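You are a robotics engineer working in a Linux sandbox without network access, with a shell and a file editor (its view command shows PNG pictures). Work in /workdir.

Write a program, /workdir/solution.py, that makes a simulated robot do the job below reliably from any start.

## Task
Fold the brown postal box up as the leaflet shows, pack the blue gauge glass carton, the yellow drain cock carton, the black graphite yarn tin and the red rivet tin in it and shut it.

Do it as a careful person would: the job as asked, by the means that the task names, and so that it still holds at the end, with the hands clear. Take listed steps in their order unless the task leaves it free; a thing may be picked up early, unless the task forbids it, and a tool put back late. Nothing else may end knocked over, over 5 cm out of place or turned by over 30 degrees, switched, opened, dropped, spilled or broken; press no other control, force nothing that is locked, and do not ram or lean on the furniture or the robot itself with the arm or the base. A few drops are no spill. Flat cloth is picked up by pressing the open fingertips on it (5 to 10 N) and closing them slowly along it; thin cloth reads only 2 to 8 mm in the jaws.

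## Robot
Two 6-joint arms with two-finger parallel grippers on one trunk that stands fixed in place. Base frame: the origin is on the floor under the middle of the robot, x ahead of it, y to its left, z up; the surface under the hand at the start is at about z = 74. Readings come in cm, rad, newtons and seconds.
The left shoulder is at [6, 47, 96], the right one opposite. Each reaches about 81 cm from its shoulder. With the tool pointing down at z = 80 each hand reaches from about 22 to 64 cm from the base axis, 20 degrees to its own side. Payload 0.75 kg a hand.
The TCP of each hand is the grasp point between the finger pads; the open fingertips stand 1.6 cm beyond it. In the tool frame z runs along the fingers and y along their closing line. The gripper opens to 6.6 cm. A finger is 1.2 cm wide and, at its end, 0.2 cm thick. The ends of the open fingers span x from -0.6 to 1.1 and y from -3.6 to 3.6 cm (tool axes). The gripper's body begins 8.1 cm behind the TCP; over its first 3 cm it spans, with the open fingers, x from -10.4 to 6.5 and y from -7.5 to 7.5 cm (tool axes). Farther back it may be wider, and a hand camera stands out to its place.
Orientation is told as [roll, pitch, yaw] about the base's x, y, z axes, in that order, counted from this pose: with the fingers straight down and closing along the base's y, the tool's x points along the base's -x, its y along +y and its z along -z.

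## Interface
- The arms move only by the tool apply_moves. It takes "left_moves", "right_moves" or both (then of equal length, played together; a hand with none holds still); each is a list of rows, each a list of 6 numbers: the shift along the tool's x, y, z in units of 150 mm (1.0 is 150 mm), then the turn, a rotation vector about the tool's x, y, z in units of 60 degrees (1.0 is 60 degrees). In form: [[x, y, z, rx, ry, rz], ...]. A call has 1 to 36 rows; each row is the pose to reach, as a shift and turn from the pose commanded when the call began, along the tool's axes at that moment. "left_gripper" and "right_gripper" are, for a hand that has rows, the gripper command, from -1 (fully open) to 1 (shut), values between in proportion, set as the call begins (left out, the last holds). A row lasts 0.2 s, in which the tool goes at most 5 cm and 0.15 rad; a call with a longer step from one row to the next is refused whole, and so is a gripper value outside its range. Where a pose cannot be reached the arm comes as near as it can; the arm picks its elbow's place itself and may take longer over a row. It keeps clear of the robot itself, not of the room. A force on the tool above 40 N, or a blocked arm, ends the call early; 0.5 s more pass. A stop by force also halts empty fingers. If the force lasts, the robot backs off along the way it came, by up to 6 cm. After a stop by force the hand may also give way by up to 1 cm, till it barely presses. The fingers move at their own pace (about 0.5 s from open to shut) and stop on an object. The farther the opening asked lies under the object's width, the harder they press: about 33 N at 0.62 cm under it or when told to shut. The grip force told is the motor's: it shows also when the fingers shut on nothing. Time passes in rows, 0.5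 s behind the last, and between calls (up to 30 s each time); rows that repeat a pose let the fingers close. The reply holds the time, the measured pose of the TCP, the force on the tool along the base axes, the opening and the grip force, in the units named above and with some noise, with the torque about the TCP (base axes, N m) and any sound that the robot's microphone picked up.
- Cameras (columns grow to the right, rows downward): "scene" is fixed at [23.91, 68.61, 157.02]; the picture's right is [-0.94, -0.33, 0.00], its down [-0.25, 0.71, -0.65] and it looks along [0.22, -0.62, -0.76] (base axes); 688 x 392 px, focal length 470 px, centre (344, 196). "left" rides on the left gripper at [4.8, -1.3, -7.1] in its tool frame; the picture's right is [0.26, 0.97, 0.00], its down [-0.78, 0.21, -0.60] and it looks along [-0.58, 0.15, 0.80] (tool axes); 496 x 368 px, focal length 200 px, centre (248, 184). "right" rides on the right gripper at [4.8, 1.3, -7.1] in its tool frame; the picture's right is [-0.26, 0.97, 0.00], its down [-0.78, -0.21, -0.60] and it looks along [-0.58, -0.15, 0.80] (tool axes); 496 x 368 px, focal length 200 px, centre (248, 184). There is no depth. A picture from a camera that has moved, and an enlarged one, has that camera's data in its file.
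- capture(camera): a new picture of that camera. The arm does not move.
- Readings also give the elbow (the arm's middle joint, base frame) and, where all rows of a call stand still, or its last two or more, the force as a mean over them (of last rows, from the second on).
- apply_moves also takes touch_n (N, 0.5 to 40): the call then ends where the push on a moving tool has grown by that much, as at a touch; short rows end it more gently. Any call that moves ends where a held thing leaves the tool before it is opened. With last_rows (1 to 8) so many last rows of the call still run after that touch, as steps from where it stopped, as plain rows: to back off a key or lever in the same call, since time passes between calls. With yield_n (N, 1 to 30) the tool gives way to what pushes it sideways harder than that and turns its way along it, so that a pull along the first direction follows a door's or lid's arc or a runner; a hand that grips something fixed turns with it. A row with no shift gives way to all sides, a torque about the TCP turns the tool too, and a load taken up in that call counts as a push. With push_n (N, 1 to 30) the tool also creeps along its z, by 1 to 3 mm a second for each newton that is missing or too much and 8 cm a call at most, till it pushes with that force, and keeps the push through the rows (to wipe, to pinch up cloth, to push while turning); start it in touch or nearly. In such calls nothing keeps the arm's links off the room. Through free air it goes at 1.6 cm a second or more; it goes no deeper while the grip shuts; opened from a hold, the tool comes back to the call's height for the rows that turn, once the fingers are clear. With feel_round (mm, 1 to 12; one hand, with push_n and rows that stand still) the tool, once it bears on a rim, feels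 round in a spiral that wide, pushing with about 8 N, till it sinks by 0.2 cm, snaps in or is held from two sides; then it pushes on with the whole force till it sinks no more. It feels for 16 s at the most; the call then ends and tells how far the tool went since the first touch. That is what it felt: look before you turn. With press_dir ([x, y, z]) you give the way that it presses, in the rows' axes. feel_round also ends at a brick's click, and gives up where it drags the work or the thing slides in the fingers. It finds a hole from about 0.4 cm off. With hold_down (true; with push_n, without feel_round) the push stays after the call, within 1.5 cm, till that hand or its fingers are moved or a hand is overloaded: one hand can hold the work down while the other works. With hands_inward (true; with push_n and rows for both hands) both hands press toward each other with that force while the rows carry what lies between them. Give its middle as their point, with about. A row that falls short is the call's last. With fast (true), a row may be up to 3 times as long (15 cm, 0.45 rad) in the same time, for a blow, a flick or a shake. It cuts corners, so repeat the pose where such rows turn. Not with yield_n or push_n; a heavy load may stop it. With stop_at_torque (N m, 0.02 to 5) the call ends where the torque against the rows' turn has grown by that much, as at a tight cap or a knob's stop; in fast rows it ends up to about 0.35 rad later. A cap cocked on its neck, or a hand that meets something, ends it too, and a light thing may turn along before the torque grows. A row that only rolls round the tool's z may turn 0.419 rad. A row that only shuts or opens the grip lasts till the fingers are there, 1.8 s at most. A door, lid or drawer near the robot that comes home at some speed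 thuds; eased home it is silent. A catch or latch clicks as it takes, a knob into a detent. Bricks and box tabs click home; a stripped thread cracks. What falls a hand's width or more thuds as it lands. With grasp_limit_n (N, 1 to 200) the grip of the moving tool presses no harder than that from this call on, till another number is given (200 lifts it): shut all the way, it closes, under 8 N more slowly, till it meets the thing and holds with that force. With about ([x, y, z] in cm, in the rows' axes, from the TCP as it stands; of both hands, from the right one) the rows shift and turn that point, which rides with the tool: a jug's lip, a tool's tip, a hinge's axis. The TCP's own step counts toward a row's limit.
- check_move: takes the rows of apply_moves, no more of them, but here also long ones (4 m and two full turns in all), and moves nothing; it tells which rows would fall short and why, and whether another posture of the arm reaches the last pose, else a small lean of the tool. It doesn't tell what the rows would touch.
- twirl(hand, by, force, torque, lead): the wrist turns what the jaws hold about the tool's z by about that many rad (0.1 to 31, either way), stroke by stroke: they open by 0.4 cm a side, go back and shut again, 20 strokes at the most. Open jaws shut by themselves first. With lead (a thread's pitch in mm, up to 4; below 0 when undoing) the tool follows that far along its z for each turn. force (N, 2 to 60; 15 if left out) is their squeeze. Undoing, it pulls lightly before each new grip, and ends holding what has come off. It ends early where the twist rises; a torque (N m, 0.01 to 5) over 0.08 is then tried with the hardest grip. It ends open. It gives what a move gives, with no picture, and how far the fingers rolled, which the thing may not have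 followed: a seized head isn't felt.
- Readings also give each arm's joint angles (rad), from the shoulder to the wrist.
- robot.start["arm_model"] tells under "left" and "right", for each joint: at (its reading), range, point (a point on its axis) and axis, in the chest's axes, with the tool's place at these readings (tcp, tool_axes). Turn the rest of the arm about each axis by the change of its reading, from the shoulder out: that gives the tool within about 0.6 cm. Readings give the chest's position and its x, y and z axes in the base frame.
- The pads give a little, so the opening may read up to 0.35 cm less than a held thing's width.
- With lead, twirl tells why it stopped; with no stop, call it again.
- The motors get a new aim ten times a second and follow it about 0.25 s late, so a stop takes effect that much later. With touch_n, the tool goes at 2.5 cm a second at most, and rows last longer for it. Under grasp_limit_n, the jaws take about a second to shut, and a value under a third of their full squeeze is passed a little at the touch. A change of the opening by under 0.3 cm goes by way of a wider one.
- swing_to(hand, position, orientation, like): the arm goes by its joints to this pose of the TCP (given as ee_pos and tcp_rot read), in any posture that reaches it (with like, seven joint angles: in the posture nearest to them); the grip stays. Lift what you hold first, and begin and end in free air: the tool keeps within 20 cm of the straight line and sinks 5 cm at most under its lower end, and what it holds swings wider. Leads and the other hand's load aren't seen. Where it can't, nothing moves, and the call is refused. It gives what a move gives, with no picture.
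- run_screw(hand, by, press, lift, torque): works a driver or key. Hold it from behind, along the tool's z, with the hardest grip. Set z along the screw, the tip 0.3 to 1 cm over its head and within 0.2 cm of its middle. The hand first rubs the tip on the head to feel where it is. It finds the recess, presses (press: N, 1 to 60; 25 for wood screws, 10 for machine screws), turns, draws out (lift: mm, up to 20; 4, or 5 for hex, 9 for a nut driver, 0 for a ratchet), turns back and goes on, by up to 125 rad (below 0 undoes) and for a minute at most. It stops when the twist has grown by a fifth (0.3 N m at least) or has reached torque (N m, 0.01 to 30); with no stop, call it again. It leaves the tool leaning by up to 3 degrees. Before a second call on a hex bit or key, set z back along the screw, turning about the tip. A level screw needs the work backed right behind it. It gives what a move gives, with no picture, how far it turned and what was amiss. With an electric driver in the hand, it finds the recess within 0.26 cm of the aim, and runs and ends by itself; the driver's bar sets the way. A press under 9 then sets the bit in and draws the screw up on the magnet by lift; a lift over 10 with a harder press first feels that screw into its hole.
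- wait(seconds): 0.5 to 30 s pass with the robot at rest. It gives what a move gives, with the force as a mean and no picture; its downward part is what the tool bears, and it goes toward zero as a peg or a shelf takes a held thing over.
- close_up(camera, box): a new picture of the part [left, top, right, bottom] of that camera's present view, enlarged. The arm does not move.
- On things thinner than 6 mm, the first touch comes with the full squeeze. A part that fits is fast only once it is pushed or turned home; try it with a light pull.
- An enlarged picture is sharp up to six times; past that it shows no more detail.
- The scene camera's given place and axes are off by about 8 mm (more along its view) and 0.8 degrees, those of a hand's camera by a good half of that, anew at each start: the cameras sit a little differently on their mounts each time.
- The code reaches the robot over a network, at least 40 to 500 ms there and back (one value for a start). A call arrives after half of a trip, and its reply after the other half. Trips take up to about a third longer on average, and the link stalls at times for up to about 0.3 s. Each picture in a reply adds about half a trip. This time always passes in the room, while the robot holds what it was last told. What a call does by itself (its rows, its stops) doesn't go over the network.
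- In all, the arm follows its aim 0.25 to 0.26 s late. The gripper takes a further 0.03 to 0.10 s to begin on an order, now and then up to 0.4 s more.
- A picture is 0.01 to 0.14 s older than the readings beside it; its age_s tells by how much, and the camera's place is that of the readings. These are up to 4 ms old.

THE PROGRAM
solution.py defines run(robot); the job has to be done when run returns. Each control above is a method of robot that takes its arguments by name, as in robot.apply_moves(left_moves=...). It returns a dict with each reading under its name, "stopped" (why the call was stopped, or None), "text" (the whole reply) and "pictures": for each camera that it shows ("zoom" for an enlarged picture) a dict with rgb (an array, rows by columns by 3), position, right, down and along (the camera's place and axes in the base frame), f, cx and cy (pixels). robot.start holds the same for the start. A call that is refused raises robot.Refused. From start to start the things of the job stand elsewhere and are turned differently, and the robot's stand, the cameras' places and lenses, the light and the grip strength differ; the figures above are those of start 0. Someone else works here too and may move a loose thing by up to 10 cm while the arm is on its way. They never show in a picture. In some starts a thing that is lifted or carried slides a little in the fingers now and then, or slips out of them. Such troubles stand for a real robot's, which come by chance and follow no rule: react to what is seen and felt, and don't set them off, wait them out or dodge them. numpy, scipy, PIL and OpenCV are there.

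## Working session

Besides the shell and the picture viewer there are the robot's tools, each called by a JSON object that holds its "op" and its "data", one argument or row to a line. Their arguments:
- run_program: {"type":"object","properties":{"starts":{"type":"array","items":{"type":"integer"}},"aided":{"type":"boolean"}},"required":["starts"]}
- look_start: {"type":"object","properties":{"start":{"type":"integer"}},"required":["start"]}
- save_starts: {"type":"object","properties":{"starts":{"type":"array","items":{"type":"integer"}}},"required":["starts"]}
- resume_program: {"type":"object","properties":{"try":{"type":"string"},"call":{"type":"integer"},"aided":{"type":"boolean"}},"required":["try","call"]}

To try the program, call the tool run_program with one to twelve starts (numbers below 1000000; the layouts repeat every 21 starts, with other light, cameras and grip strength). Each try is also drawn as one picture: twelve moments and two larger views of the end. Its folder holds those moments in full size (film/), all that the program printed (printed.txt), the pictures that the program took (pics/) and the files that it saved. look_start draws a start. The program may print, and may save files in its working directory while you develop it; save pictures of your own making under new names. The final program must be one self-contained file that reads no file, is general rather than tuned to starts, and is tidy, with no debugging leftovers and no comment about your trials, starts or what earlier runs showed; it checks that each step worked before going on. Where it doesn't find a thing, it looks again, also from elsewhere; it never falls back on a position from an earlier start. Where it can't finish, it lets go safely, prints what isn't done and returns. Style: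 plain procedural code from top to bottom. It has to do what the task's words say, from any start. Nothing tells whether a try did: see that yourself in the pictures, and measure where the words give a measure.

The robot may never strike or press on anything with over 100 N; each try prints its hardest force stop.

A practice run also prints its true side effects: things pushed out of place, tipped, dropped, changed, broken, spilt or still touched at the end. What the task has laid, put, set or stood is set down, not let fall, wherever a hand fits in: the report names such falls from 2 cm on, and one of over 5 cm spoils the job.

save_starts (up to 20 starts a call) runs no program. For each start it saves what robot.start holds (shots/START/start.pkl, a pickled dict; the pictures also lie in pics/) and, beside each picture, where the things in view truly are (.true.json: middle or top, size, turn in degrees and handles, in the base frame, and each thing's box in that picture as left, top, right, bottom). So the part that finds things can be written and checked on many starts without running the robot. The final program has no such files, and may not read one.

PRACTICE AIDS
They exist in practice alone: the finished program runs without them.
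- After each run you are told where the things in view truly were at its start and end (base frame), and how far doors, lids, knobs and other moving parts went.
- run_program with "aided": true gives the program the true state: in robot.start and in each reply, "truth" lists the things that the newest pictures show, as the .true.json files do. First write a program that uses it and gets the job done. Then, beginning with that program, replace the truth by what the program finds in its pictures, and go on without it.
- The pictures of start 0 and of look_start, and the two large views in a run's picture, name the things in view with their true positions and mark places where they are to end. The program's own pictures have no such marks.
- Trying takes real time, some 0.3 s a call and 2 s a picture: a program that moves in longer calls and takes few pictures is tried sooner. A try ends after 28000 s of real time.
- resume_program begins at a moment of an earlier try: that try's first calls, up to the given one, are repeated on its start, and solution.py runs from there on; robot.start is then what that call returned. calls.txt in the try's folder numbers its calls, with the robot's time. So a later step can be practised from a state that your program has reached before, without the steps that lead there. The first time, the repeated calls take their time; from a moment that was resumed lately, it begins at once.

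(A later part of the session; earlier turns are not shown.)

```bash
cd /workdir; sed -n 330,601p dev/v3/d_steps.py; cat dev/v3/y_dev.py; cat dev/brief.sh
```

```text
def left_hold(box, angle, lift=0.0):
    """The left hand's pose with the left side between the jaws, its body slanting toward the box's back."""
    U = box_axes(box)[1]
    point, out, normal, _ = crease(box, 'left side')
    up = cos(angle) * out + sin(angle) * normal
    return tip_pose(point + 3 * U + 1.8 * up + lift * Z, axes(-cos(22) * up - sin(22) * U, -U))


def carry_box(place):
    """The left hand takes the box by its left side and slides it to this place."""
    angle = BOX['left side']
    path = [left_hold(box, angle + 4, 0.3) for box in ways_to(place)]
    take('left', left_hold(BOX, angle), 'left side', path)
    BOX.update(place)
    go('left', path + [left_hold(BOX, angle + 4)], step=1.3, angle=0.07, hold=1)
    status('carried', ['left'])  #DEV


def slide_box(place):
    carry_box(place)
    release('left', 2.5)


def tip_forward():
    """Tip the box forward by an ear: the bench bends the front wall up."""
    name, V = 'left front ear', box_axes(BOX)[2]
    grasp = shifted(ear_pose(name, 88, 86), -0.1 * Z)
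    path = [swung(grasp, crease(BOX, 'front wall')[0] + 0.2 * Z, V, -angle) for angle in np.linspace(0, 46, 7)]
    take('left', shifted(ear_pose(name, BOX[name]), -0.4 * Z), name, path)
    BOX['front wall'] = 19.0
    go('left', path, step=2.5, angle=0.09, hold=2)
    status('tipped', ['left'])  #DEV
    go('left', path[-2::-1], step=2.5, hold=1)
    release('left', 2.5)


def pusher(tip, lean, width=0.0, slant=0):
    """The right hand's pose with the back of its far fingertip at tip, leaning as little as it can."""
    _, U, V = box_axes(BOX)
    lean = lean_for('right', tip - width / 2 * U + 21.6 * sin(slant) * V, U, least=lean, reach=57.2)
    R = axes(leaning(U, lean) * cos(slant) - sin(slant) * V, V)
    return tip_pose(tip, R, np.sign(R[:, 1] @ U) * (width / 2 + 0.2))


def at(u, w):
    """The place where the right hand works on the front wall."""
    return box_point(BOX, u, 5.5, w)


def hold_box(angles):
    """The left hand presses the box onto the bench. Look where that, with its flaps at these angles, stands."""
    bear_down('left', 14, 5, hold_down=True)
    status('held', HANDS)  #DEV
    views = [look('left'), look_closely(box_surroundings())]
    box = refine(search_place({**BOX, **angles}, views, 3, 7.5), views)[0]
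    dev_located(box, views, (), 0)  #DEV
    BOX.update({key: box[key] for key in ('x', 'y', 'yaw')})


def raise_front_wall():
    """A finger of the right hand lifts the front wall, and the left hand draws the box up against it."""
    carry_box({'x': 41.0, 'y': 24.0, 'yaw': 90.0})
    swing('right', pusher(at(-18.9, 10), 12), [pusher(at(-8, 4), 14)])
    go('right', pusher(at(-18.9, 4), 12), step=1.5, width=0, hold=1)
    trim('right')
    go('right', [pusher(at(u, w), 12) for u, w in ((-18.9, 1.7), (-17.7, 1.7))], step=0.6, hold=1)
    go('right', [pusher(at(u, w), 12) for u, w in ((-17.0, 2.6), (-16.0, 4.1), (-14.7, 5.8))], step=0.6, hold=1)
    status('up', HANDS)  #DEV
    go('right', pusher(at(-14.0, 6.6), 12, 5.8), width=5.8, step=1.5, hold=2)
    BOX['y'] -= 9
    go('left', left_hold(BOX, 78), step=0.8, other=pusher(at(-9.0, 7.5), 10, 5.8), hold=1)
    status('dragged', HANDS)  #DEV
    BOX['x'] -= 3.5
    go('left', left_hold(BOX, 92), angle=0.06, other=pusher(at(-8.6, 7.8), 10, 5.8), hold=1)
    hold_box({'left side': 91.0, 'front wall': 78.0, 'wall top': 8.0, 'inner wall': 7.0})


def roll_inner_wall():
    """The far finger rolls the inner wall over the ears, and both fingers come down astride the front wall."""
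    def on_inner_wall(angles, far, lean):
        bent = with_values(BOX, ('front wall', 'wall top', 'inner wall'), angles)
        return pusher(on_panel(bent, 'inner wall', -13.14 - far, 5.5, -CARD / 2), lean, 5.8)

    trim('right')
    go('right', [on_inner_wall(angles, 3.6, 10) for angles in ((88, 15, 10), (90, 30, 20))], step=0.6, hold=1)
    status('bent', HANDS)  #DEV
    go('right', [on_inner_wall(angles, 3.5, 14) for angles in ((90, 44, 34), (90, 54, 42))], step=0.6, hold=1)
    status('over', HANDS)  #DEV
    for u, w, lean, width, slant in ((-3.6, 4.0, 12, 4.9, 0), (-4.1, 3.3, 6, 4.3, 4), (-3.9, 2.4, 0, 4.6, 12),
                                     (-4.6, 1.2, 0, 4.0, 12)):
        shove('right', pusher(at(u, w), lean, width, slant), width=width, step=0.6, hold=1)
        status(f'down {w}', HANDS)  #DEV


def squeeze_front_wall():
    """The jaws squeeze both walls together while the left hand tips the box, so that they press low on
    the inner wall. Then they drag it down till its tabs click into the floor."""
    _, U, V = box_axes(BOX)

    def astride(tilt, u, w, **options):
        tip = on_panel({**BOX, 'tilt': tilt * 0.7}, 'base', u, 5.5, w)
        held = swung(left_hold(BOX, 91, 0.4), box_point(BOX, -7.8, 0), V, -tilt)
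        held = swung(held, held[0], V, tilt / 2)
        shove('right', pusher(tip, 0, 0, 12), width=0, step=0.6, hold=4, other=held, **options)
        status(f'astride {u} {tilt}', HANDS)  #DEV

    state['heard'] = ''
    for _ in range(4):
        shove('right', pusher(at(-7.0, 0.9), 0, 0, 12), width=0, hold=4)
        status('squeezed', HANDS)  #DEV
        if fingertip('right')[2] < BENCH + 2.3:
            astride(12, -7.0, 0.3, grasp_limit_n=13)
            astride(25, -7.1, 0.0)
            astride(25, -7.3, 0.3, grasp_limit_n=200)
            astride(12, -7.2, 0.8)
            if opening('right') < 1.1:
                break
        shove('right', pusher(at(-5.0, 1.0), 0, 3.4, 12), width=3.4, hold=3, other=left_hold(BOX, 91))
        status('reopened', HANDS)  #DEV
    else:
        raise Failed('the inner wall does not go down')
    for squeeze in (15, 13, 11):
        if 'click' not in state['heard']:
            push('right', unit(-Z - 0.35 * U), 12, 6, width=0, grasp_limit_n=squeeze)
            status('seated', HANDS)  #DEV
    move('right', state['right'], width=2.5, hold=3, grasp_limit_n=200)
    let_go('right', 10)
    move('left', left_hold(BOX, 90), hold=1)


WALL_FOLDED = {'front wall': 90.0, 'wall top': 80.0, 'inner wall': 100.0, 'left side': 89.0, 'right side': 89.0,
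               'left front ear': 90.0, 'right front ear': 90.0}


def press_wall_top(hand, v):
    """Press the inner wall right down into its slots."""
    U, tip = box_axes(BOX)[1], box_point(BOX, -6.85, v, 5.2)
    pose = tip_pose(tip, axes(leaning(U, lean_for(hand, tip, U) if hand == 'right' else -6), -U))
    swing(hand, shifted(pose, 7 * Z))
    go(hand, shifted(pose, 1.5 * Z), step=1.5, width=0, hold=1)
    trim(hand)
    go(hand, shifted(pose, 0.2 * Z), hold=1)
    bear_down(hand, 20, 9)
    status('pressed', [hand])  #DEV
    let_go(hand, 12)


def fold_front_wall():
    """Raise the front wall, roll the inner wall over the ears, and press it down till it clicks."""
    raise_front_wall()
    roll_inner_wall()
    squeeze_front_wall()
    hold_box(WALL_FOLDED)
    for _ in range(3):
        press_wall_top('right', 5.5)
        if 'click' in state['heard']:
            break
        take('right', pusher(at(-7.2, 1.4), 0, 0, 12), 'front wall', width=3.0)
        status('pinched', ['right'])  #DEV
        release('right', 3.0)
    BOX.update(WALL_FOLDED)
    release('left', 2.2)
    park('right')


# ---------------------------------------------------------------- back wall, wings and tuck flap

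PACKING_PLACE = {'x': 38.5, 'y': 15.5, 'yaw': 90.0}


def front_grasp(box):
    """The right hand's pose with the finished front wall between its jaws."""
    _, V, up = panel_frames(box)['base'][0].T
    return tip_pose(on_panel(box, 'base', -7.33, 4, 1.6), axes(-cos(12) * up - sin(12) * V, V))


def hold_front_wall():
    """The right hand holds the box by its front wall, tipped forward a little, as its reach demands."""
    if BOX['tilt'] == 0 or not holds_card('right'):
        tilt = max(12, lean_for('right', box_point(BOX, -7.33, 8.5, 1.6), box_axes(BOX)[1]) + 2)
        take('right', front_grasp({**BOX, 'tilt': tilt}), 'front wall', width=4.5)
        BOX.update(PACKING_PLACE, tilt=11.0)
        go('right', front_grasp({**BOX, 'tilt': 12}), step=1, hold=1)


def raise_back_wall():
    """The right hand tips the box forward, so that the left gets under the lid and pushes the back wall up."""
    hold_front_wall()
    _, U, V = box_axes(BOX)

    def behind(radius, angle, tilt, lean=60):
        tip = on_panel({**BOX, 'tilt': tilt, 'back wall': angle, 'lid': 0}, 'lid', 7.66 + radius, 3, -0.3)
        return tip_pose(tip, axes(leaning(-U, lean), V))

    go('right', front_grasp({**BOX, 'tilt': 20}), hold=1)
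    under = behind(17, -15, 20)
    swing('left', shifted(under, 11 * U + 20 * Z), [under, behind(7, 95, 12, 50)])
    go('left', [shifted(under, 11 * U + 3 * Z), shifted(under, 8 * U), under], step=3, width=0)
    BOX['back wall'] = 39.0
    go('left', [behind(17, angle, 20) for angle in (0, 15, 30, 40)], step=2.5)
    go('left', behind(13, 62, 12), step=2, other=front_grasp({**BOX, 'tilt': 12}))
    status('rising', HANDS)  #DEV
    path = [behind(radius, angle, 12, 55) for radius, angle in ((10, 74), (7.5, 86), (6.5, 100))]
    go('left', path, step=1.2, hold=2)
    status('upright', HANDS)  #DEV
    path = [behind(radius, angle, 12) for radius, angle in ((12, 70), (17, 50), (21, 35), (28, 30))]
    go('left', path + [shifted(path[-1], 10 * Z)], step=2.5)


def wing_pose(name, angle):
    """The hand's pose with a wing's front end between the jaws, the fingers slanting from along its crease."""
    point, flat, normal, _ = crease(BOX, name)
    ahead, way = panel_frames(BOX)['lid'][0][:, 0], cos(angle) * flat + sin(angle) * normal
    slant = np.interp(angle, [20, 100], [0, 25])
    return point + 3.5 * ahead + 2.8 * way, axes(-cos(slant) * ahead - sin(slant) * way, way)


def fold_wing(name):
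    """Roll a wing of the lid right over, twice, so that it stays about upright."""
    hold_front_wall()
    path = [wing_pose(name, angle) for angle in steps(BOX[name], 165, 7)]
    take('left', wing_pose(name, BOX[name]), name, path, 6.0)
    BOX.update({name: 87.0, 'tuck flap': -4.0})
    go('left', path, hold=3)
    go('left', [wing_pose(name, angle) for angle in np.r_[steps(165, 100, 7), steps(100, 165, 7)]], hold=3)
    status(name, HANDS)  #DEV
    go('left', [wing_pose(name, angle) for angle in steps(165, 92, 7)], hold=1)
    release('left', 3.5, 8)


def fold_tuck_flap():
    """Pinch the tuck flap and fold it over, lowering the lid meanwhile to keep clear of the right hand."""
    hold_front_wall()
    V, start = box_axes(BOX)[2], BOX['tuck flap']

    def pinch(angle, level_till):
        back_wall = np.interp(angle, [level_till, 122], [BOX['back wall'], 24])
        return pinch_pose({**BOX, 'back wall': back_wall, 'lid': -4}, 'tuck flap', angle, 0, V, 1.8)

    path = [pinch(angle, 50) for angle in steps(start, 122, 7)]
    take('left', pinch_pose(BOX, 'tuck flap', start, 0, V, 1.8), 'tuck flap', path, 6.0)
    BOX['tuck flap'] = 64.0
    go('left', path, hold=3)
    status('tuck', HANDS)  #DEV
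    go('left', [pinch(angle, 85) for angle in steps(122, 85, 7)], hold=1)
    release('left', 5)
    move('right', front_grasp({**BOX, 'tilt': 7}), hold=1)
    release('right', 3, 12)
    park('right')
    BOX.update({'tilt': 0.0, 'back wall': 34.0})


def fold_box():
    """The leaflet's folds in its order, each with the sign that it is done and the flaps to look at."""
    sides = 'left side', 'right side'
    work('lift the left side', lift_left_side, lambda: BOX['left side'] > 35 and stands_at(FLAT_PLACE), 'left side')
    for name in sides:
        work(f'fold the {name}', lambda: fold_side(name), lambda: BOX[name] > 66, *sides)
    for name, strokes in (('left front ear', 1), ('right front ear', 1), ('left back ear', 3), ('right back ear', 3)):
        work(f'fold the {name}', lambda: fold_ear(name, strokes), lambda: BOX[name] > 60, name, *sides)
    work('turn the box', lambda: slide_box(TURNED_PLACE), lambda: stands_at(TURNED_PLACE), *sides)
    work('crease the front wall', tip_forward, lambda: BOX['front wall'] > 12, 'front wall', *sides)
    work('fold the front wall', fold_front_wall, lambda: BOX['front wall'] > 80 and 'click' in state['heard'],
         'front wall', *sides)
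    work('raise the back wall', raise_back_wall, lambda: BOX['back wall'] > 26, 'back wall')
    for name in ('left lid wing', 'right lid wing'):
        work(f'fold the {name}', lambda: fold_wing(name), lambda: BOX[name] > 65, 'back wall', name, 'tuck flap')
    work('fold the tuck flap', fold_tuck_flap, lambda: BOX['tuck flap'] > 45, 'back wall', 'tuck flap')
    work('press the front wall home', lambda: press_wall_top('left', 0), lambda: BOX['front wall'] > 80,
         'front wall', 'back wall')


import pickle, os, time
np.set_printoptions(precision=2,suppress=True,linewidth=200)
LOG=open('log.txt','w'); STATES={}; TR={}; DEV={'calls':0,'pics':0}
def log(*a):
    print(*a,file=LOG); LOG.flush()
def short(k): return ''.join(w[0] for w in k.split()) if k!='lid' else k
def dev_note(r):
    DEV['calls']+=1
    seen=[]
    for o in r.get('truth',[]) or []:
        k=o['name'].replace('brown postal box ','').replace('lid flap','tuck flap'); TR[k]=o; seen.append(k)
    DEV['seen']=seen
def dev_row(hand,pose,angles,reached):
    if not reached: DEV['unreached']=pose[0]
def dev_moved(hand,goal,options):
    r=state['reading']
    if 'unreached' in DEV: log('  !! IK',hand,DEV.pop('unreached'),joints(hand))
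    if r['stopped'] and 'touch_n' not in options: log('  !! STOP',hand,f"#{DEV['calls']-1}",r['stopped'][:100])
    p,R=measured(hand); e=np.linalg.norm(p-goal[0]); a=np.degrees(np.linalg.norm(rotation_vector(R.T@goal[1])))
    if not r['stopped'] and 'push_n' not in options and (e>1.5 or a>5): log(f'  !! short {hand} {p-goal[0]} {a:.0f}deg goal {goal[0]} #{DEV["calls"]-1}')
    odd=[l[:150] for l in r['text'].split('\n') if not l.startswith(('stop','left_','right_','clock','chest','left joints','right joints'))]
    if odd and odd!=DEV.get('odd'): log('  text',odd); DEV['odd']=odd
    if 0 and any(w in r['text'].lower() for w in('sound','click','thud')): log('  sound t=',r['clock'],[l for l in r['text'].split('\n') if any(w in l.lower() for w in('sound','click','thud'))])
    keep()
def keep():
    STATES[state['reading']['clock']]=pickle.dumps((lean_state(),TR,DEV,BOX))
def save_states(): pickle.dump(STATES,open('states.pkl','wb'))
def dev_resume(robot,folder):
    st=pickle.load(open(folder+'/states.pkl','rb')); k=min(st,key=lambda c:abs(c-robot.start['clock']))
    a,b,c,d=pickle.loads(st[k]); BOX.update(d); state.update(a); TR.update(b); DEV.update(c); STATES.update({c:v for c,v in st.items() if c<=k}); log('resumed',k,robot.start['clock'])
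    for h in HANDS:
        if h not in state['aim']: state['aim'][h]={'command':as_read(h,state[h],joints(h)),'drift':np.zeros(7)}
def angles(box=None):
    if box: return f"{box['x']:.1f} {box['y']:.1f} {box['yaw']:.1f} "+' '.join(f"{short(k)}={box[k]:.0f}" for k in PANELS if abs(box.get(k,0))>1.4)
    return ' '.join(f"{short(k)}={TR[k]['now']:.0f}" for k in PANELS if k in DEV['seen'] and 'now' in TR[k] and abs(TR[k]['now'])>1.4)
def status(tag='',hands=()):
    r=state['reading']; b=TR.get('brown postal box',{})
    s=f"[{tag}] #{DEV['calls']-1} t={r['clock']}"
    if b: s+=f" box={b.get('centre')} {b.get('yaw',-90)+90:.0f}{' tilt=%d'%b['tilt'] if b['tilt'] else ''} {angles()}"
    for h in hands:
        p,R=measured(h); pc,Rc=state[h]
        s+=f" | {h[0]} off={(p-pc).round(1)}{'' if not state['trim'][h].any() else ' trim=%s'%state['trim'][h].round(1)} F={np.array(r.get(h+'_mean force',r[h+'_contact_force'])).round(0)} w={r[h+'_gripper_width']}"
    log(s)
def dev_look(camera,reply,name=None):
    dev_note(reply); DEV['pics']+=1
    pic=reply['pictures'].get(camera) or reply['pictures']['zoom']
    pickle.dump({'pic':pic,'cam':camera,'state':lean_state(),'box':dict(BOX),'reading':{k:v for k,v in state['reading'].items() if k not in('pictures','truth')},'truth':TR,'seen':DEV['seen']},open(f"{name or 'v%02d'%DEV['pics']}.pkl",'wb'))
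    if name: cv2.imwrite(name+'.png',pic['rgb'][...,::-1])
def snap(cam,box=None,name=None):
    rb=state['robot']
    dev_look(cam,rb.close_up(camera=cam,box=[int(b) for b in box]) if box is not None else rb.capture(camera=cam),name)
def scene_zoom(P,half,name=None):
    d=placed(state['scene'],state['errors']['scene'])
    u,v=project(d,P); k=half*d['f']/((np.asarray(P)-d['eye'])@d['axes'][:,2])
    return snap('scene',[max(0,u-k*1.75),max(0,v-k),min(688,u+k*1.75),min(392,v+k)],name)
def true_box():
    b=TR['brown postal box']; box={'x':b['centre'][0],'y':b['centre'][1],'yaw':b['yaw']+90,'tilt':0}
    for k in PANELS:
        if k!='base': box[k]=TR[k]['now'] if k in TR else 0.0
    if b['tilt']:
        box['tilt']=b['tilt']; U=box_axes(box)[1]; box=moved(box,7.8*(1-cos(b['tilt']))*U)
    if 'front wall' in DEV['seen'] and not b['tilt']:
        a=TR['front wall']['axis']; y=np.degrees(np.arctan2(-a[0],a[1]))
        if abs(y-box['yaw'])<1.2: box['yaw']=(y+box['yaw'])/2
    return box
def shot(name,half=16,u=3,v=0):
    scene_zoom(box_point(true_box(),u,v,4),half,name)
def true_look(lid=False):
    if lid:
        R,t=panel_frames(true_box())['lid']; scene_zoom(R@[22,0,0]+t,9)
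    return true_box()

def lean_state():
    d={k:v for k,v in state.items() if k not in('robot','reading')}
    if 'scene' in d: d['scene']={k:(v if k not in('rgb','red','card','bench','evidence') else np.broadcast_to(np.uint8(0),(392,688))[:,:] if 0 else None) for k,v in d['scene'].items()}
    return d
def dev_checkpoint(what):
    keep(); save_states(); log(f"--- {what} t={state['reading']['clock']}")
def dev_located(box,views,flaps,share):
    s=f"   seen#{DEV['pics']} {box['x']:.1f} {box['y']:.1f} {box['yaw']:.1f} {share} "
    if TR:
        t=true_box(); s+=f"err={box['x']-t['x']:.1f},{box['y']-t['y']:.1f},{box['yaw']-t['yaw']:.1f} "+' '.join(f"{short(k)}={box[k]:.0f}/{t[k]:.0f}" for k in flaps)+(f" tilt={t['tilt']}" if t['tilt'] else '')
    else: s+=' '.join(f"{short(k)}={box[k]:.0f}" for k in flaps)
    log(s)
    pickle.dump((dict(BOX),box,flaps,len(views)),open(f"loc{DEV['pics']:03d}.pkl",'wb'))
def dev_item(name,view,score,point,yaw):
    s=f"   item#{DEV['pics']} {name.split()[0]} {view['camera']} {score:.2f} {point.round(1)} {yaw:.0f}"
    if name in TR: s+=f" err={(point-TR[name]['centre']+Z).round(1)} {(yaw-TR[name]['yaw']+90)%180-90:.0f}"+(f" tilt={TR[name]['tilt']}" if TR[name]['tilt'] else '')
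    log(s)
T0=time.time()
whole_run=run
def run(robot):
    try:
        if robot.start['clock']>0:
            state['robot']=robot; state['reading']=robot.start; dev_resume(robot,RESUME); dev_note(robot.start); DEV['calls']-=1
            body(robot)
        elif 'fresh' in globals(): begin(robot); fresh(robot)
        else: whole_run(robot)
    finally: save_states(); log('end',state['reading']['clock'],f'real={time.time()-T0:.0f}')
#!/bin/sh
# brief.sh run from to : log part without the constant angles
awk -v a="$2" -v b="${3:-zzzz}" '$0~a{p=1} $0~b&&p{exit} p' /workdir/runs/$1/log.txt | sed -E 's/ (lbe|rbe|ls|rs|llw|rlw)=[0-9]+//g; s/trim=\[[^]]*\] //g; s/\. +/ /g; s/\.\]/]/g; s/\[ +/[/g; s/ +/ /g'
```

```bash
cd /workdir; cat dev/v3/c_vision.py; ls runs/111_start52 | head -30; ls runs/111_start52/pics | tail -30
```

```text
# ---------------------------------------------------------------- seeing

def view_of(camera, picture):
    """A picture with its maps of what looks like card and what like the bench. The board has the card's
    colour, so on its half of the bench that colour is no evidence of the box."""
    rgb = np.float32(picture['rgb'] * state['gains'][camera])
    red, green, blue = cv2.split(rgb)
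    warm = (red - green) / (red + green + 30)
    yellow = (green - blue) / (green + blue + 30)
    view = {'camera': camera, 'f': picture['f'], 'centre': np.array([picture['cx'], picture['cy']]),
            'read': (np.array(picture['position']), np.column_stack([picture[k] for k in ('right', 'down', 'along')])),
            'angles': joints(camera) if camera in HANDS else None, 'rgb': rgb, 'red': red,
            'card': ramp(warm, 0.02, 0.07) * ramp(warm, 0.27, 0.22) * ramp(red, 35, 55) * ramp(yellow, 0, 0.03),
            'bench': ramp(warm, -0.02, -0.07)}
    view = placed(view, state['errors'][camera])
    rows, columns = np.indices(red.shape)
    rays = np.dstack([columns - picture['cx'], rows - picture['cy'], np.full(red.shape, view['f'])]) @ view['axes'].T
    beside_board = (view['eye'][1] - BOARD_EDGE) * -rays[..., 2] > (view['eye'][2] - BOARD) * -rays[..., 1]
    return {**view, 'evidence': np.float32(view['card'] * beside_board - view['bench'])}


def ramp(values, zero, one):
    return np.clip((values - zero) / (one - zero), 0, 1)


def placed(view, errors):
    """The view with its camera where these errors put it."""
    eye, C = view['read']
    eye, C = eye + C @ errors[:3], C @ rotation(errors[3:6])
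    if len(errors) > 6:
        Q, t = arm_error(view['camera'], view['angles'], errors)
        eye, C = Q @ eye + t, Q @ C
    return {**view, 'eye': eye, 'axes': C}


def look(camera):
    reply = state['robot'].capture(camera=camera)
    dev_look(camera, reply)  #DEV
    return view_of(camera, reply['pictures'][camera])


def look_closely(points):
    """An enlarged picture of these points from the scene camera."""
    view = placed(state['scene'], state['errors']['scene'])
    pixels, size = project(view, points), 2 * view['centre']
    corners = np.r_[np.clip(pixels.min(axis=0), 0, size - 60), np.clip(pixels.max(axis=0), 60, size)]
    reply = state['robot'].close_up(camera='scene', box=corners.astype(int).tolist())
    dev_look('scene', reply)  #DEV
    return view_of('scene', reply['pictures']['zoom'])


def project(view, points):
    seen = (points - view['eye']) @ view['axes']
    return view['centre'] + view['f'] * seen[..., :2] / np.maximum(seen[..., 2:], 1.0)


def sample(image, pixels):
    pixels = np.clip(pixels - 0.5, -5, 3000).astype(np.float32)
    values = cv2.remap(image, pixels[..., 0], pixels[..., 1], cv2.INTER_LINEAR)
    return values.reshape(pixels.shape[:-1])


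def edge_samples():
    """Points along the panels' outlines: the panel's number, the point and the way out of the panel;
    and a map of the flat blank that holds the panels' numbers."""
    samples, chart = [], np.full((700, 1100), -1, np.int16)
    for number, (_, _, _, corners) in enumerate(PANELS.values()):
        corners = np.array(corners, np.float32)
        cv2.fillPoly(chart, [np.round(corners * 20 + (400, 350)).astype(np.int32)], number)
        sense = np.sign(cv2.contourArea(corners, True))
        for a, b in zip(corners, np.roll(corners, -1, axis=0)):
            length = np.linalg.norm(b - a)
            way = (b - a) / length
            samples += [[number, *(a + way * d), 0, sense * way[1], -sense * way[0], 0]
                        for d in np.arange(0.4, length - 0.35, 0.8)]
    samples = np.array(samples)
    return samples[:, 0].astype(int), samples[:, 1:4], samples[:, 4:], chart


EDGE_PANEL, EDGE_POINT, EDGE_WAY, CHART = edge_samples()


def first_hit(frames, eye, points):
    """How far along the ray from the eye to each point (1 is the point) the box is met first."""
    nearest = np.full(len(points), np.inf)
    for number, (R, t) in enumerate(frames.values()):
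        start, ways = (eye - t) @ R, (points - eye) @ R
        share = -start[2] / (ways[:, 2] + 1e-9)
        cell = np.clip((start[:2] + share[:, None] * ways[:, :2]) * 20 + (400.5, 350.5), 0, (1099, 699)).astype(int)
        hit = (CHART[cell[:, 1], cell[:, 0]] == number) & (share > 0)
        nearest[hit] = np.minimum(nearest[hit], share[hit])
    return nearest


def edges_of(box, eye):
    """The edge samples on the panels' faces toward the eye, their ways out, and the faces' normals."""
    frames = panel_frames(box)
    R, t = (np.array(part)[EDGE_PANEL] for part in zip(*frames.values()))
    points = np.einsum('nij,nj->ni', R, EDGE_POINT) + t
    normals = R[:, :, 2] * np.sign(np.sum((eye - points) * R[:, :, 2], axis=1))[:, None]
    return points + normals * CARD / 2, np.einsum('nij,nj->ni', R, EDGE_WAY), normals, frames


def silhouette(box, view):
    """The edge samples that have card on one side and none on the other: their numbers, pixels,
    ways out in the picture, and the width of the dark cut edge there."""
    points, ways, normals, frames = edges_of(box, view['eye'])
    lengthwise = np.cross(normals, ways)
    sight = points - view['eye']
    out = np.cross(lengthwise, sight)
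    out *= (np.sign(np.sum(out * ways, axis=1)) / np.linalg.norm(out, axis=1))[:, None]
    keep = sight @ view['axes'][:, 2] > 4
    keep &= np.sum(out * ways, axis=1) > 0.25
    for distance in (0.35, 0.8):
        keep &= np.isinf(first_hit(frames, view['eye'], points + distance * out))
    pixels = project(view, points)
    tangent = project(view, points + 0.1 * lengthwise) - pixels
    across = tangent[:, ::-1] * (1, -1) / (np.linalg.norm(tangent, axis=1, keepdims=True) + 1e-9)
    across *= np.sign(np.sum(across * (project(view, points + 0.1 * out) - pixels), axis=1))[:, None]
    cut = np.maximum(0, np.sum(across * (project(view, points - CARD * normals) - pixels), axis=1))
    return np.flatnonzero(keep), pixels[keep], across[keep], cut[keep]


def match_edges(box, view, reach):
    """Search across the box's outline for the step from card to bench: sample numbers, pixels, ways across."""
    numbers, pixels, across, cut = silhouette(box, view)
    if len(numbers) == 0:
        return numbers, pixels, across
    offsets, way = np.arange(-reach, reach + 0.1, 0.5), across[:, None]
    lines = pixels[:, None] + offsets[:, None] * way
    drop = sample(view['red'], lines - way) - sample(view['red'], lines + way)
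    score = sample(view['card'], lines - 2 * way) * sample(view['bench'], lines + (2.5 + cut[:, None, None]) * way)
    score *= np.maximum(drop, 0) * (1 - 0.3 * (offsets / reach) ** 2)
    near = np.abs(offsets - offsets[score.argmax(axis=1), None]) <= 1.5
    weights = np.maximum(drop, 1e-3) ** 4 * near
    found = score.max(axis=1) > 6
    pixels = pixels + (weights @ offsets / weights.sum(axis=1))[:, None] * across
    return numbers[found], pixels[found], across[found]


def edge_misses(box, view, matches):
    """By how many pixels the box's outline misses the matched edge points."""
    numbers, pixels, across = matches
    return np.sum((project(view, edges_of(box, view['eye'])[0][numbers]) - pixels) * across, axis=1)


def fit(misses, start, spread, scale=1.0, prior=None, rounds=4):
    """Robust least squares: misses (pixels) to zero, the unknowns near prior by about their spread."""
    x, prior = np.array(start, float), start if prior is None else prior
    for _ in range(rounds):
        r = misses(x)
        J = np.column_stack([(misses(x + change) - r) * 1e3 for change in np.diag(spread) * 1e-3])
        weights = 1 / (1 + (r / scale) ** 2) / scale ** 2 / 2
        x -= spread * np.linalg.solve(J.T @ (J * weights[:, None]) + np.eye(len(x)),
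                                      J.T @ (weights * r) + (x - prior) / spread)
    return x


def with_values(box, names, values):
    return {**box, **dict(zip(names, map(float, values)))}


def search_place(box, views, distance, degrees):
    """The place within this distance and turn at which the box's outline fits the views best."""
    shifts = np.arange(-distance, distance + 0.01, 0.75)
    shifts = np.stack(np.meshgrid(shifts, shifts, [0.0]), axis=-1).reshape(-1, 1, 3)
    best = (-1, box)
    for yaw in box['yaw'] + np.arange(-degrees, degrees + 0.01, 2.5):
        turned, score = {**box, 'yaw': yaw}, np.zeros(len(shifts))
        for view in views:
            numbers = silhouette(turned, view)[0][::2]
            if len(numbers):
                points, ways = (part[numbers] for part in edges_of(turned, view['eye'])[:2])
                score += np.sum(sample(view['card'], project(view, points - 0.7 * ways + shifts))
                                * sample(view['bench'], project(view, points + 0.9 * ways + shifts)), axis=1)
        if score.max() > best[0]:
            best = score.max(), moved(turned, shifts[score.argmax(), 0])
    return best[1]


def refine(box, views, flaps=(), reaches=(1.5, 0.7, 0.4)):
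    """Fit the box's place, and the angles of these flaps, to the edges in the views.
    Returns the box and the number of edge points that agree."""
    names = ['x', 'y', 'yaw', *flaps]
    first, spread = np.array([box[name] for name in names]), np.array([2.0, 2.0, 5.0] + [12.0] * len(flaps))
    for reach in reaches:
        pixels = [max(3, reach * view['f'] / np.linalg.norm(box_point(box, 0, 0) - view['eye'])) for view in views]
        matches = [match_edges(box, view, size) for view, size in zip(views, pixels)]

        def misses(values):
            guess = with_values(box, names, values)
            return np.concatenate([edge_misses(guess, view, match) for view, match in zip(views, matches)])

        values = fit(misses, [box[name] for name in names], spread, 2.5 * reach, first, rounds=3)
        box = with_values(box, names, values)
    return box, int(np.sum(np.abs(misses(values)) < 1.5))


def agreement(box, views):
    """How many points of the box's outline the views bear out, and how many they speak against."""
    good = bad = 0.0
    for view in views:
        _, pixels, across, cut = silhouette(box, view)
        if len(pixels):
            gap = 0.45 * view['f'] / np.linalg.norm(box_point(box, 0, 0) - view['eye']) * across
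            inside, outside = (pixels - gap)[None], (pixels + gap + cut[:, None] * across)[None]
            good += np.sum(sample(view['card'], inside) * sample(view['bench'], outside))
            bad += np.sum(sample(view['bench'], inside) + np.maximum(sample(view['evidence'], outside), 0))
    return good, bad


def covered(box, views):
    """How many square cm of card the box covers in the views, less what it covers of bare bench."""
    outlines = [np.array([R @ [u, v, w] + t for u, v in PANELS[name][3]])
                for name, (R, t) in panel_frames(box).items() for w in (-CARD / 2, CARD / 2)]
    total = 0.0
    for view in views:
        mask = np.zeros(view['card'].shape, np.uint8)
        for outline in outlines:
            cv2.fillPoly(mask, [np.int32(np.clip(project(view, outline) - 0.5, -3000, 3000) * 8)], 1, shift=3)
        size = np.linalg.norm(box_point(box, 0, 0) - view['eye']) / view['f']
        total += cv2.mean(view['evidence'], mask)[0] * cv2.countNonZero(mask) * size ** 2
    return total


def search_flaps(box, views, flaps):
    """Each flap at the angle that fits the views best; where they tell little it stays as expected."""
    if 'lid' in flaps:
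        guesses = [with_values(box, ('back wall', 'lid', 'tuck flap'), angles) for angles in LID_STANDS]
        box = max(guesses, key=lambda guess: covered(guess, views))
    for name in flaps:
        for fine in (False, True):
            angles = box[name] + np.arange(-4, 5, 2) if fine else np.r_[BOX[name], -18:103:8]
            scores = [covered({**box, name: angle}, views) - 0.45 * min(abs(angle - BOX[name]), 20)
                      for angle in angles]
            box = {**box, name: float(angles[np.argmax(scores)])}
    return box


def fit_box(views, flaps, distance, degrees):
    """The box's place, within this distance and turn, and the angles of these flaps."""
    box = search_flaps(search_place(BOX, views, distance, degrees), views, flaps)
    box = search_flaps(refine(box, views, flaps)[0], views, flaps)
    return refine(box, views, reaches=(0.5,))[0]


def align_view(box, view):
    """Match a picture of an uncalibrated camera to the flat blank."""
    shifts = np.arange(-50, 51, 2.5)
    shifts = np.stack(np.meshgrid(shifts, shifts), axis=-1).reshape(-1, 1, 2)
    best = (-1, np.zeros(6))
    for roll in np.radians([-7, -3.5, 0, 3.5, 7]):
        _, pixels, across, _ = silhouette(box, placed(view, np.array([0, 0, 0, 0, 0, roll])))
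        score = np.sum(sample(view['card'], pixels - 3 * across + shifts)
                       * sample(view['bench'], pixels + 4 * across + shifts), axis=1)
        if score.max() > best[0]:
            right, down = shifts[score.argmax(), 0] / view['f'] / 1.2
            best = score.max(), np.array([0, 0, 0, down, -right, roll])
    errors = best[1]
    for reach in (14, 8, 4, 3):
        matches = match_edges(box, placed(view, errors), reach)
        errors = fit(lambda x: edge_misses(box, placed(view, x), matches), errors,
                     np.array([1.5, 1.5, 1.5, 0.06, 0.06, 0.06]), reach / 4, np.zeros(6))
    return matches


def fit_errors(box, views):
    """Find the errors of cameras and arms, and the flat blank's place, from these views of it.
    Returns the box and, for each view, how many edge points agree."""
    cameras = sorted({view['camera'] for view in views})
    ends = np.cumsum([3] + [len(ERROR_SPREAD[camera]) for camera in cameras])
    spread = np.concatenate([[3, 3, 4]] + [ERROR_SPREAD[camera] for camera in cameras])

    def unpack(x):
        errors = dict(zip(cameras, np.split(x, ends)[1:]))
        return with_values(box, ('x', 'y', 'yaw'), x), errors, [placed(view, errors[view['camera']]) for view in views]

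    def misses(x):
        guess, _, seen = unpack(x)
        return [edge_misses(guess, view, match) for view, match in zip(seen, matches)]

    matches = [align_view(box, view) for view in views]
    x = first = np.r_[box['x'], box['y'], box['yaw'], np.zeros(ends[-1] - 3)]
    for scale in (12, 3, 1):
        x = fit(lambda x: np.concatenate(misses(x)), x, spread, scale, first, rounds=2)
        if scale < 12:
            guess, errors, seen = unpack(x)
            matches = [match_edges(guess, view, 4) for view in seen]
    state['errors'].update(errors)
    return guess, [int(np.sum(np.abs(part) < 1.2)) for part in misses(x)]


def from_above(view, image, middle, half):
    """The square of the level plane about middle, as this picture shows it, at ten pixels to the cm."""
    ticks = np.arange(-half * 10, half * 10 + 1) / 10
    return sample(image, project(view, middle + ticks[None, :, None] * X + ticks[:, None, None] * Y))


def colour_gains(view):
    """The gains that undo a camera's cast, judged by the bench: the greenest large part of the work place."""
    colours = np.column_stack([from_above(view, channel, np.array([45, 10, BENCH]), 35)[::5, ::5].ravel()
                               for channel in cv2.split(cv2.blur(view['rgb'], (3, 3)))])
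    colours = colours[colours[:, 1] > 0.5 * np.percentile(colours[colours[:, 1] > 0, 1], 70)]
    greenness = colours[:, 1] / (colours[:, 0] + 1)
    return BENCH_COLOUR / np.median(colours[greenness > 0.88 * np.percentile(greenness, 90)], axis=0)


def item_maps(view, name):
    """Maps of what has the item's colour, also where glare pales it, and of what is white like its print."""
    red, green, blue = cv2.split(cv2.GaussianBlur(view['rgb'], (0, 0), 0.7))
    warm, yellow = (red - green) / (red + green + 30), (green - blue) / (green + blue + 30)
    light = green / np.average(green, weights=view['bench'] + 1e-4)
    plain = ramp(yellow, 0.045, 0.015)
    colours = {'blue': ramp(yellow, -0.07, -0.13) * ramp(warm, 0.02, -0.04),
               'yellow': ramp(yellow, 0.17, 0.26) * ramp(warm, -0.03, 0) * ramp(warm, 0.22, 0.16),
               'red': np.maximum(ramp(warm, 0.18, 0.3), plain * ramp(warm, 0.09, 0.15)),
               'black': plain * ramp(yellow, -0.14, -0.1) * ramp(abs(warm - 0.005), 0.08, 0.05) * ramp(light, 1.9, 1.5)}
    return colours[name.split()[0]], plain * ramp(light, 0.7, 0.95)


def item_bands(name, yaw):
    """Masks for the item's top at ten pixels to the cm: its inside, its rim, and a band round it."""
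    length, width = ITEMS[name][:2]
    y, x = np.mgrid[-48:49, -48:49] / 10
    u, v = x * cos(yaw) + y * sin(yaw), y * cos(yaw) - x * sin(yaw)
    beyond = np.hypot(u, v) - width / 2 if length == width else np.maximum(abs(u) - length / 2, abs(v) - width / 2)
    bands = beyond < -0.45, (beyond >= -0.45) & (beyond < 0), (beyond >= 0) & (beyond < 0.7)
    return [np.float32(band / band.sum()) for band in bands]


def match_item(name, view, near, distance):
    """Search about near, a point on the surface that the item stands on: how well the best place fits
    (up to 1), that place, and the item's turn."""
    colour, white = (from_above(view, image, near + 1.8 * Z, distance + 5) for image in item_maps(view, name))
    whole = cv2.morphologyEx(np.maximum(colour, white), cv2.MORPH_CLOSE, np.ones((4, 4), np.uint8))
    best = (0, near, 90.0)
    for yaw in range(0, 180, 5) if 'carton' in name else [90]:
        inside, rim, outside = item_bands(name, yaw)
        score = cv2.filter2D(whole, -1, (inside + rim) / 2 - outside) - 0.5 * (1 - cv2.filter2D(colour, -1, rim))
        score -= 0.3 * ramp(cv2.filter2D(white, -1, inside), 0.06, 0)
        _, top, _, (column, row) = cv2.minMaxLoc(score[50:-50, 50:-50])
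        if top > best[0]:
            best = top, near + (column / 10 - distance, row / 10 - distance, 0), float(yaw)
    return best
calls.txt
film
film.png
loc018.pkl
loc020.pkl
loc022.pkl
loc024.pkl
loc026.pkl
loc028.pkl
loc030.pkl
loc032.pkl
loc034.pkl
loc036.pkl
loc038.pkl
loc040.pkl
loc042.pkl
loc044.pkl
loc046.pkl
loc048.pkl
loc050.pkl
loc052.pkl
loc054.pkl
loc056.pkl
loc058.pkl
loc064.pkl
loc069.pkl
loc071.pkl
loc076.pkl
loc078.pkl
loc083.pkl
495_zoom.json
495_zoom.png
517_left.json
517_left.png
518_zoom.json
518_zoom.png
520_scene.json
520_scene.png
523_right.json
523_right.png
533_left.json
533_left.png
534_zoom.json
534_zoom.png
551_left.json
551_left.png
552_zoom.json
552_zoom.png
568_left.json
568_left.png
569_zoom.json
569_zoom.png
579_left.json
579_left.png
580_zoom.json
580_zoom.png
596_left.json
596_left.png
597_zoom.json
597_zoom.png
```

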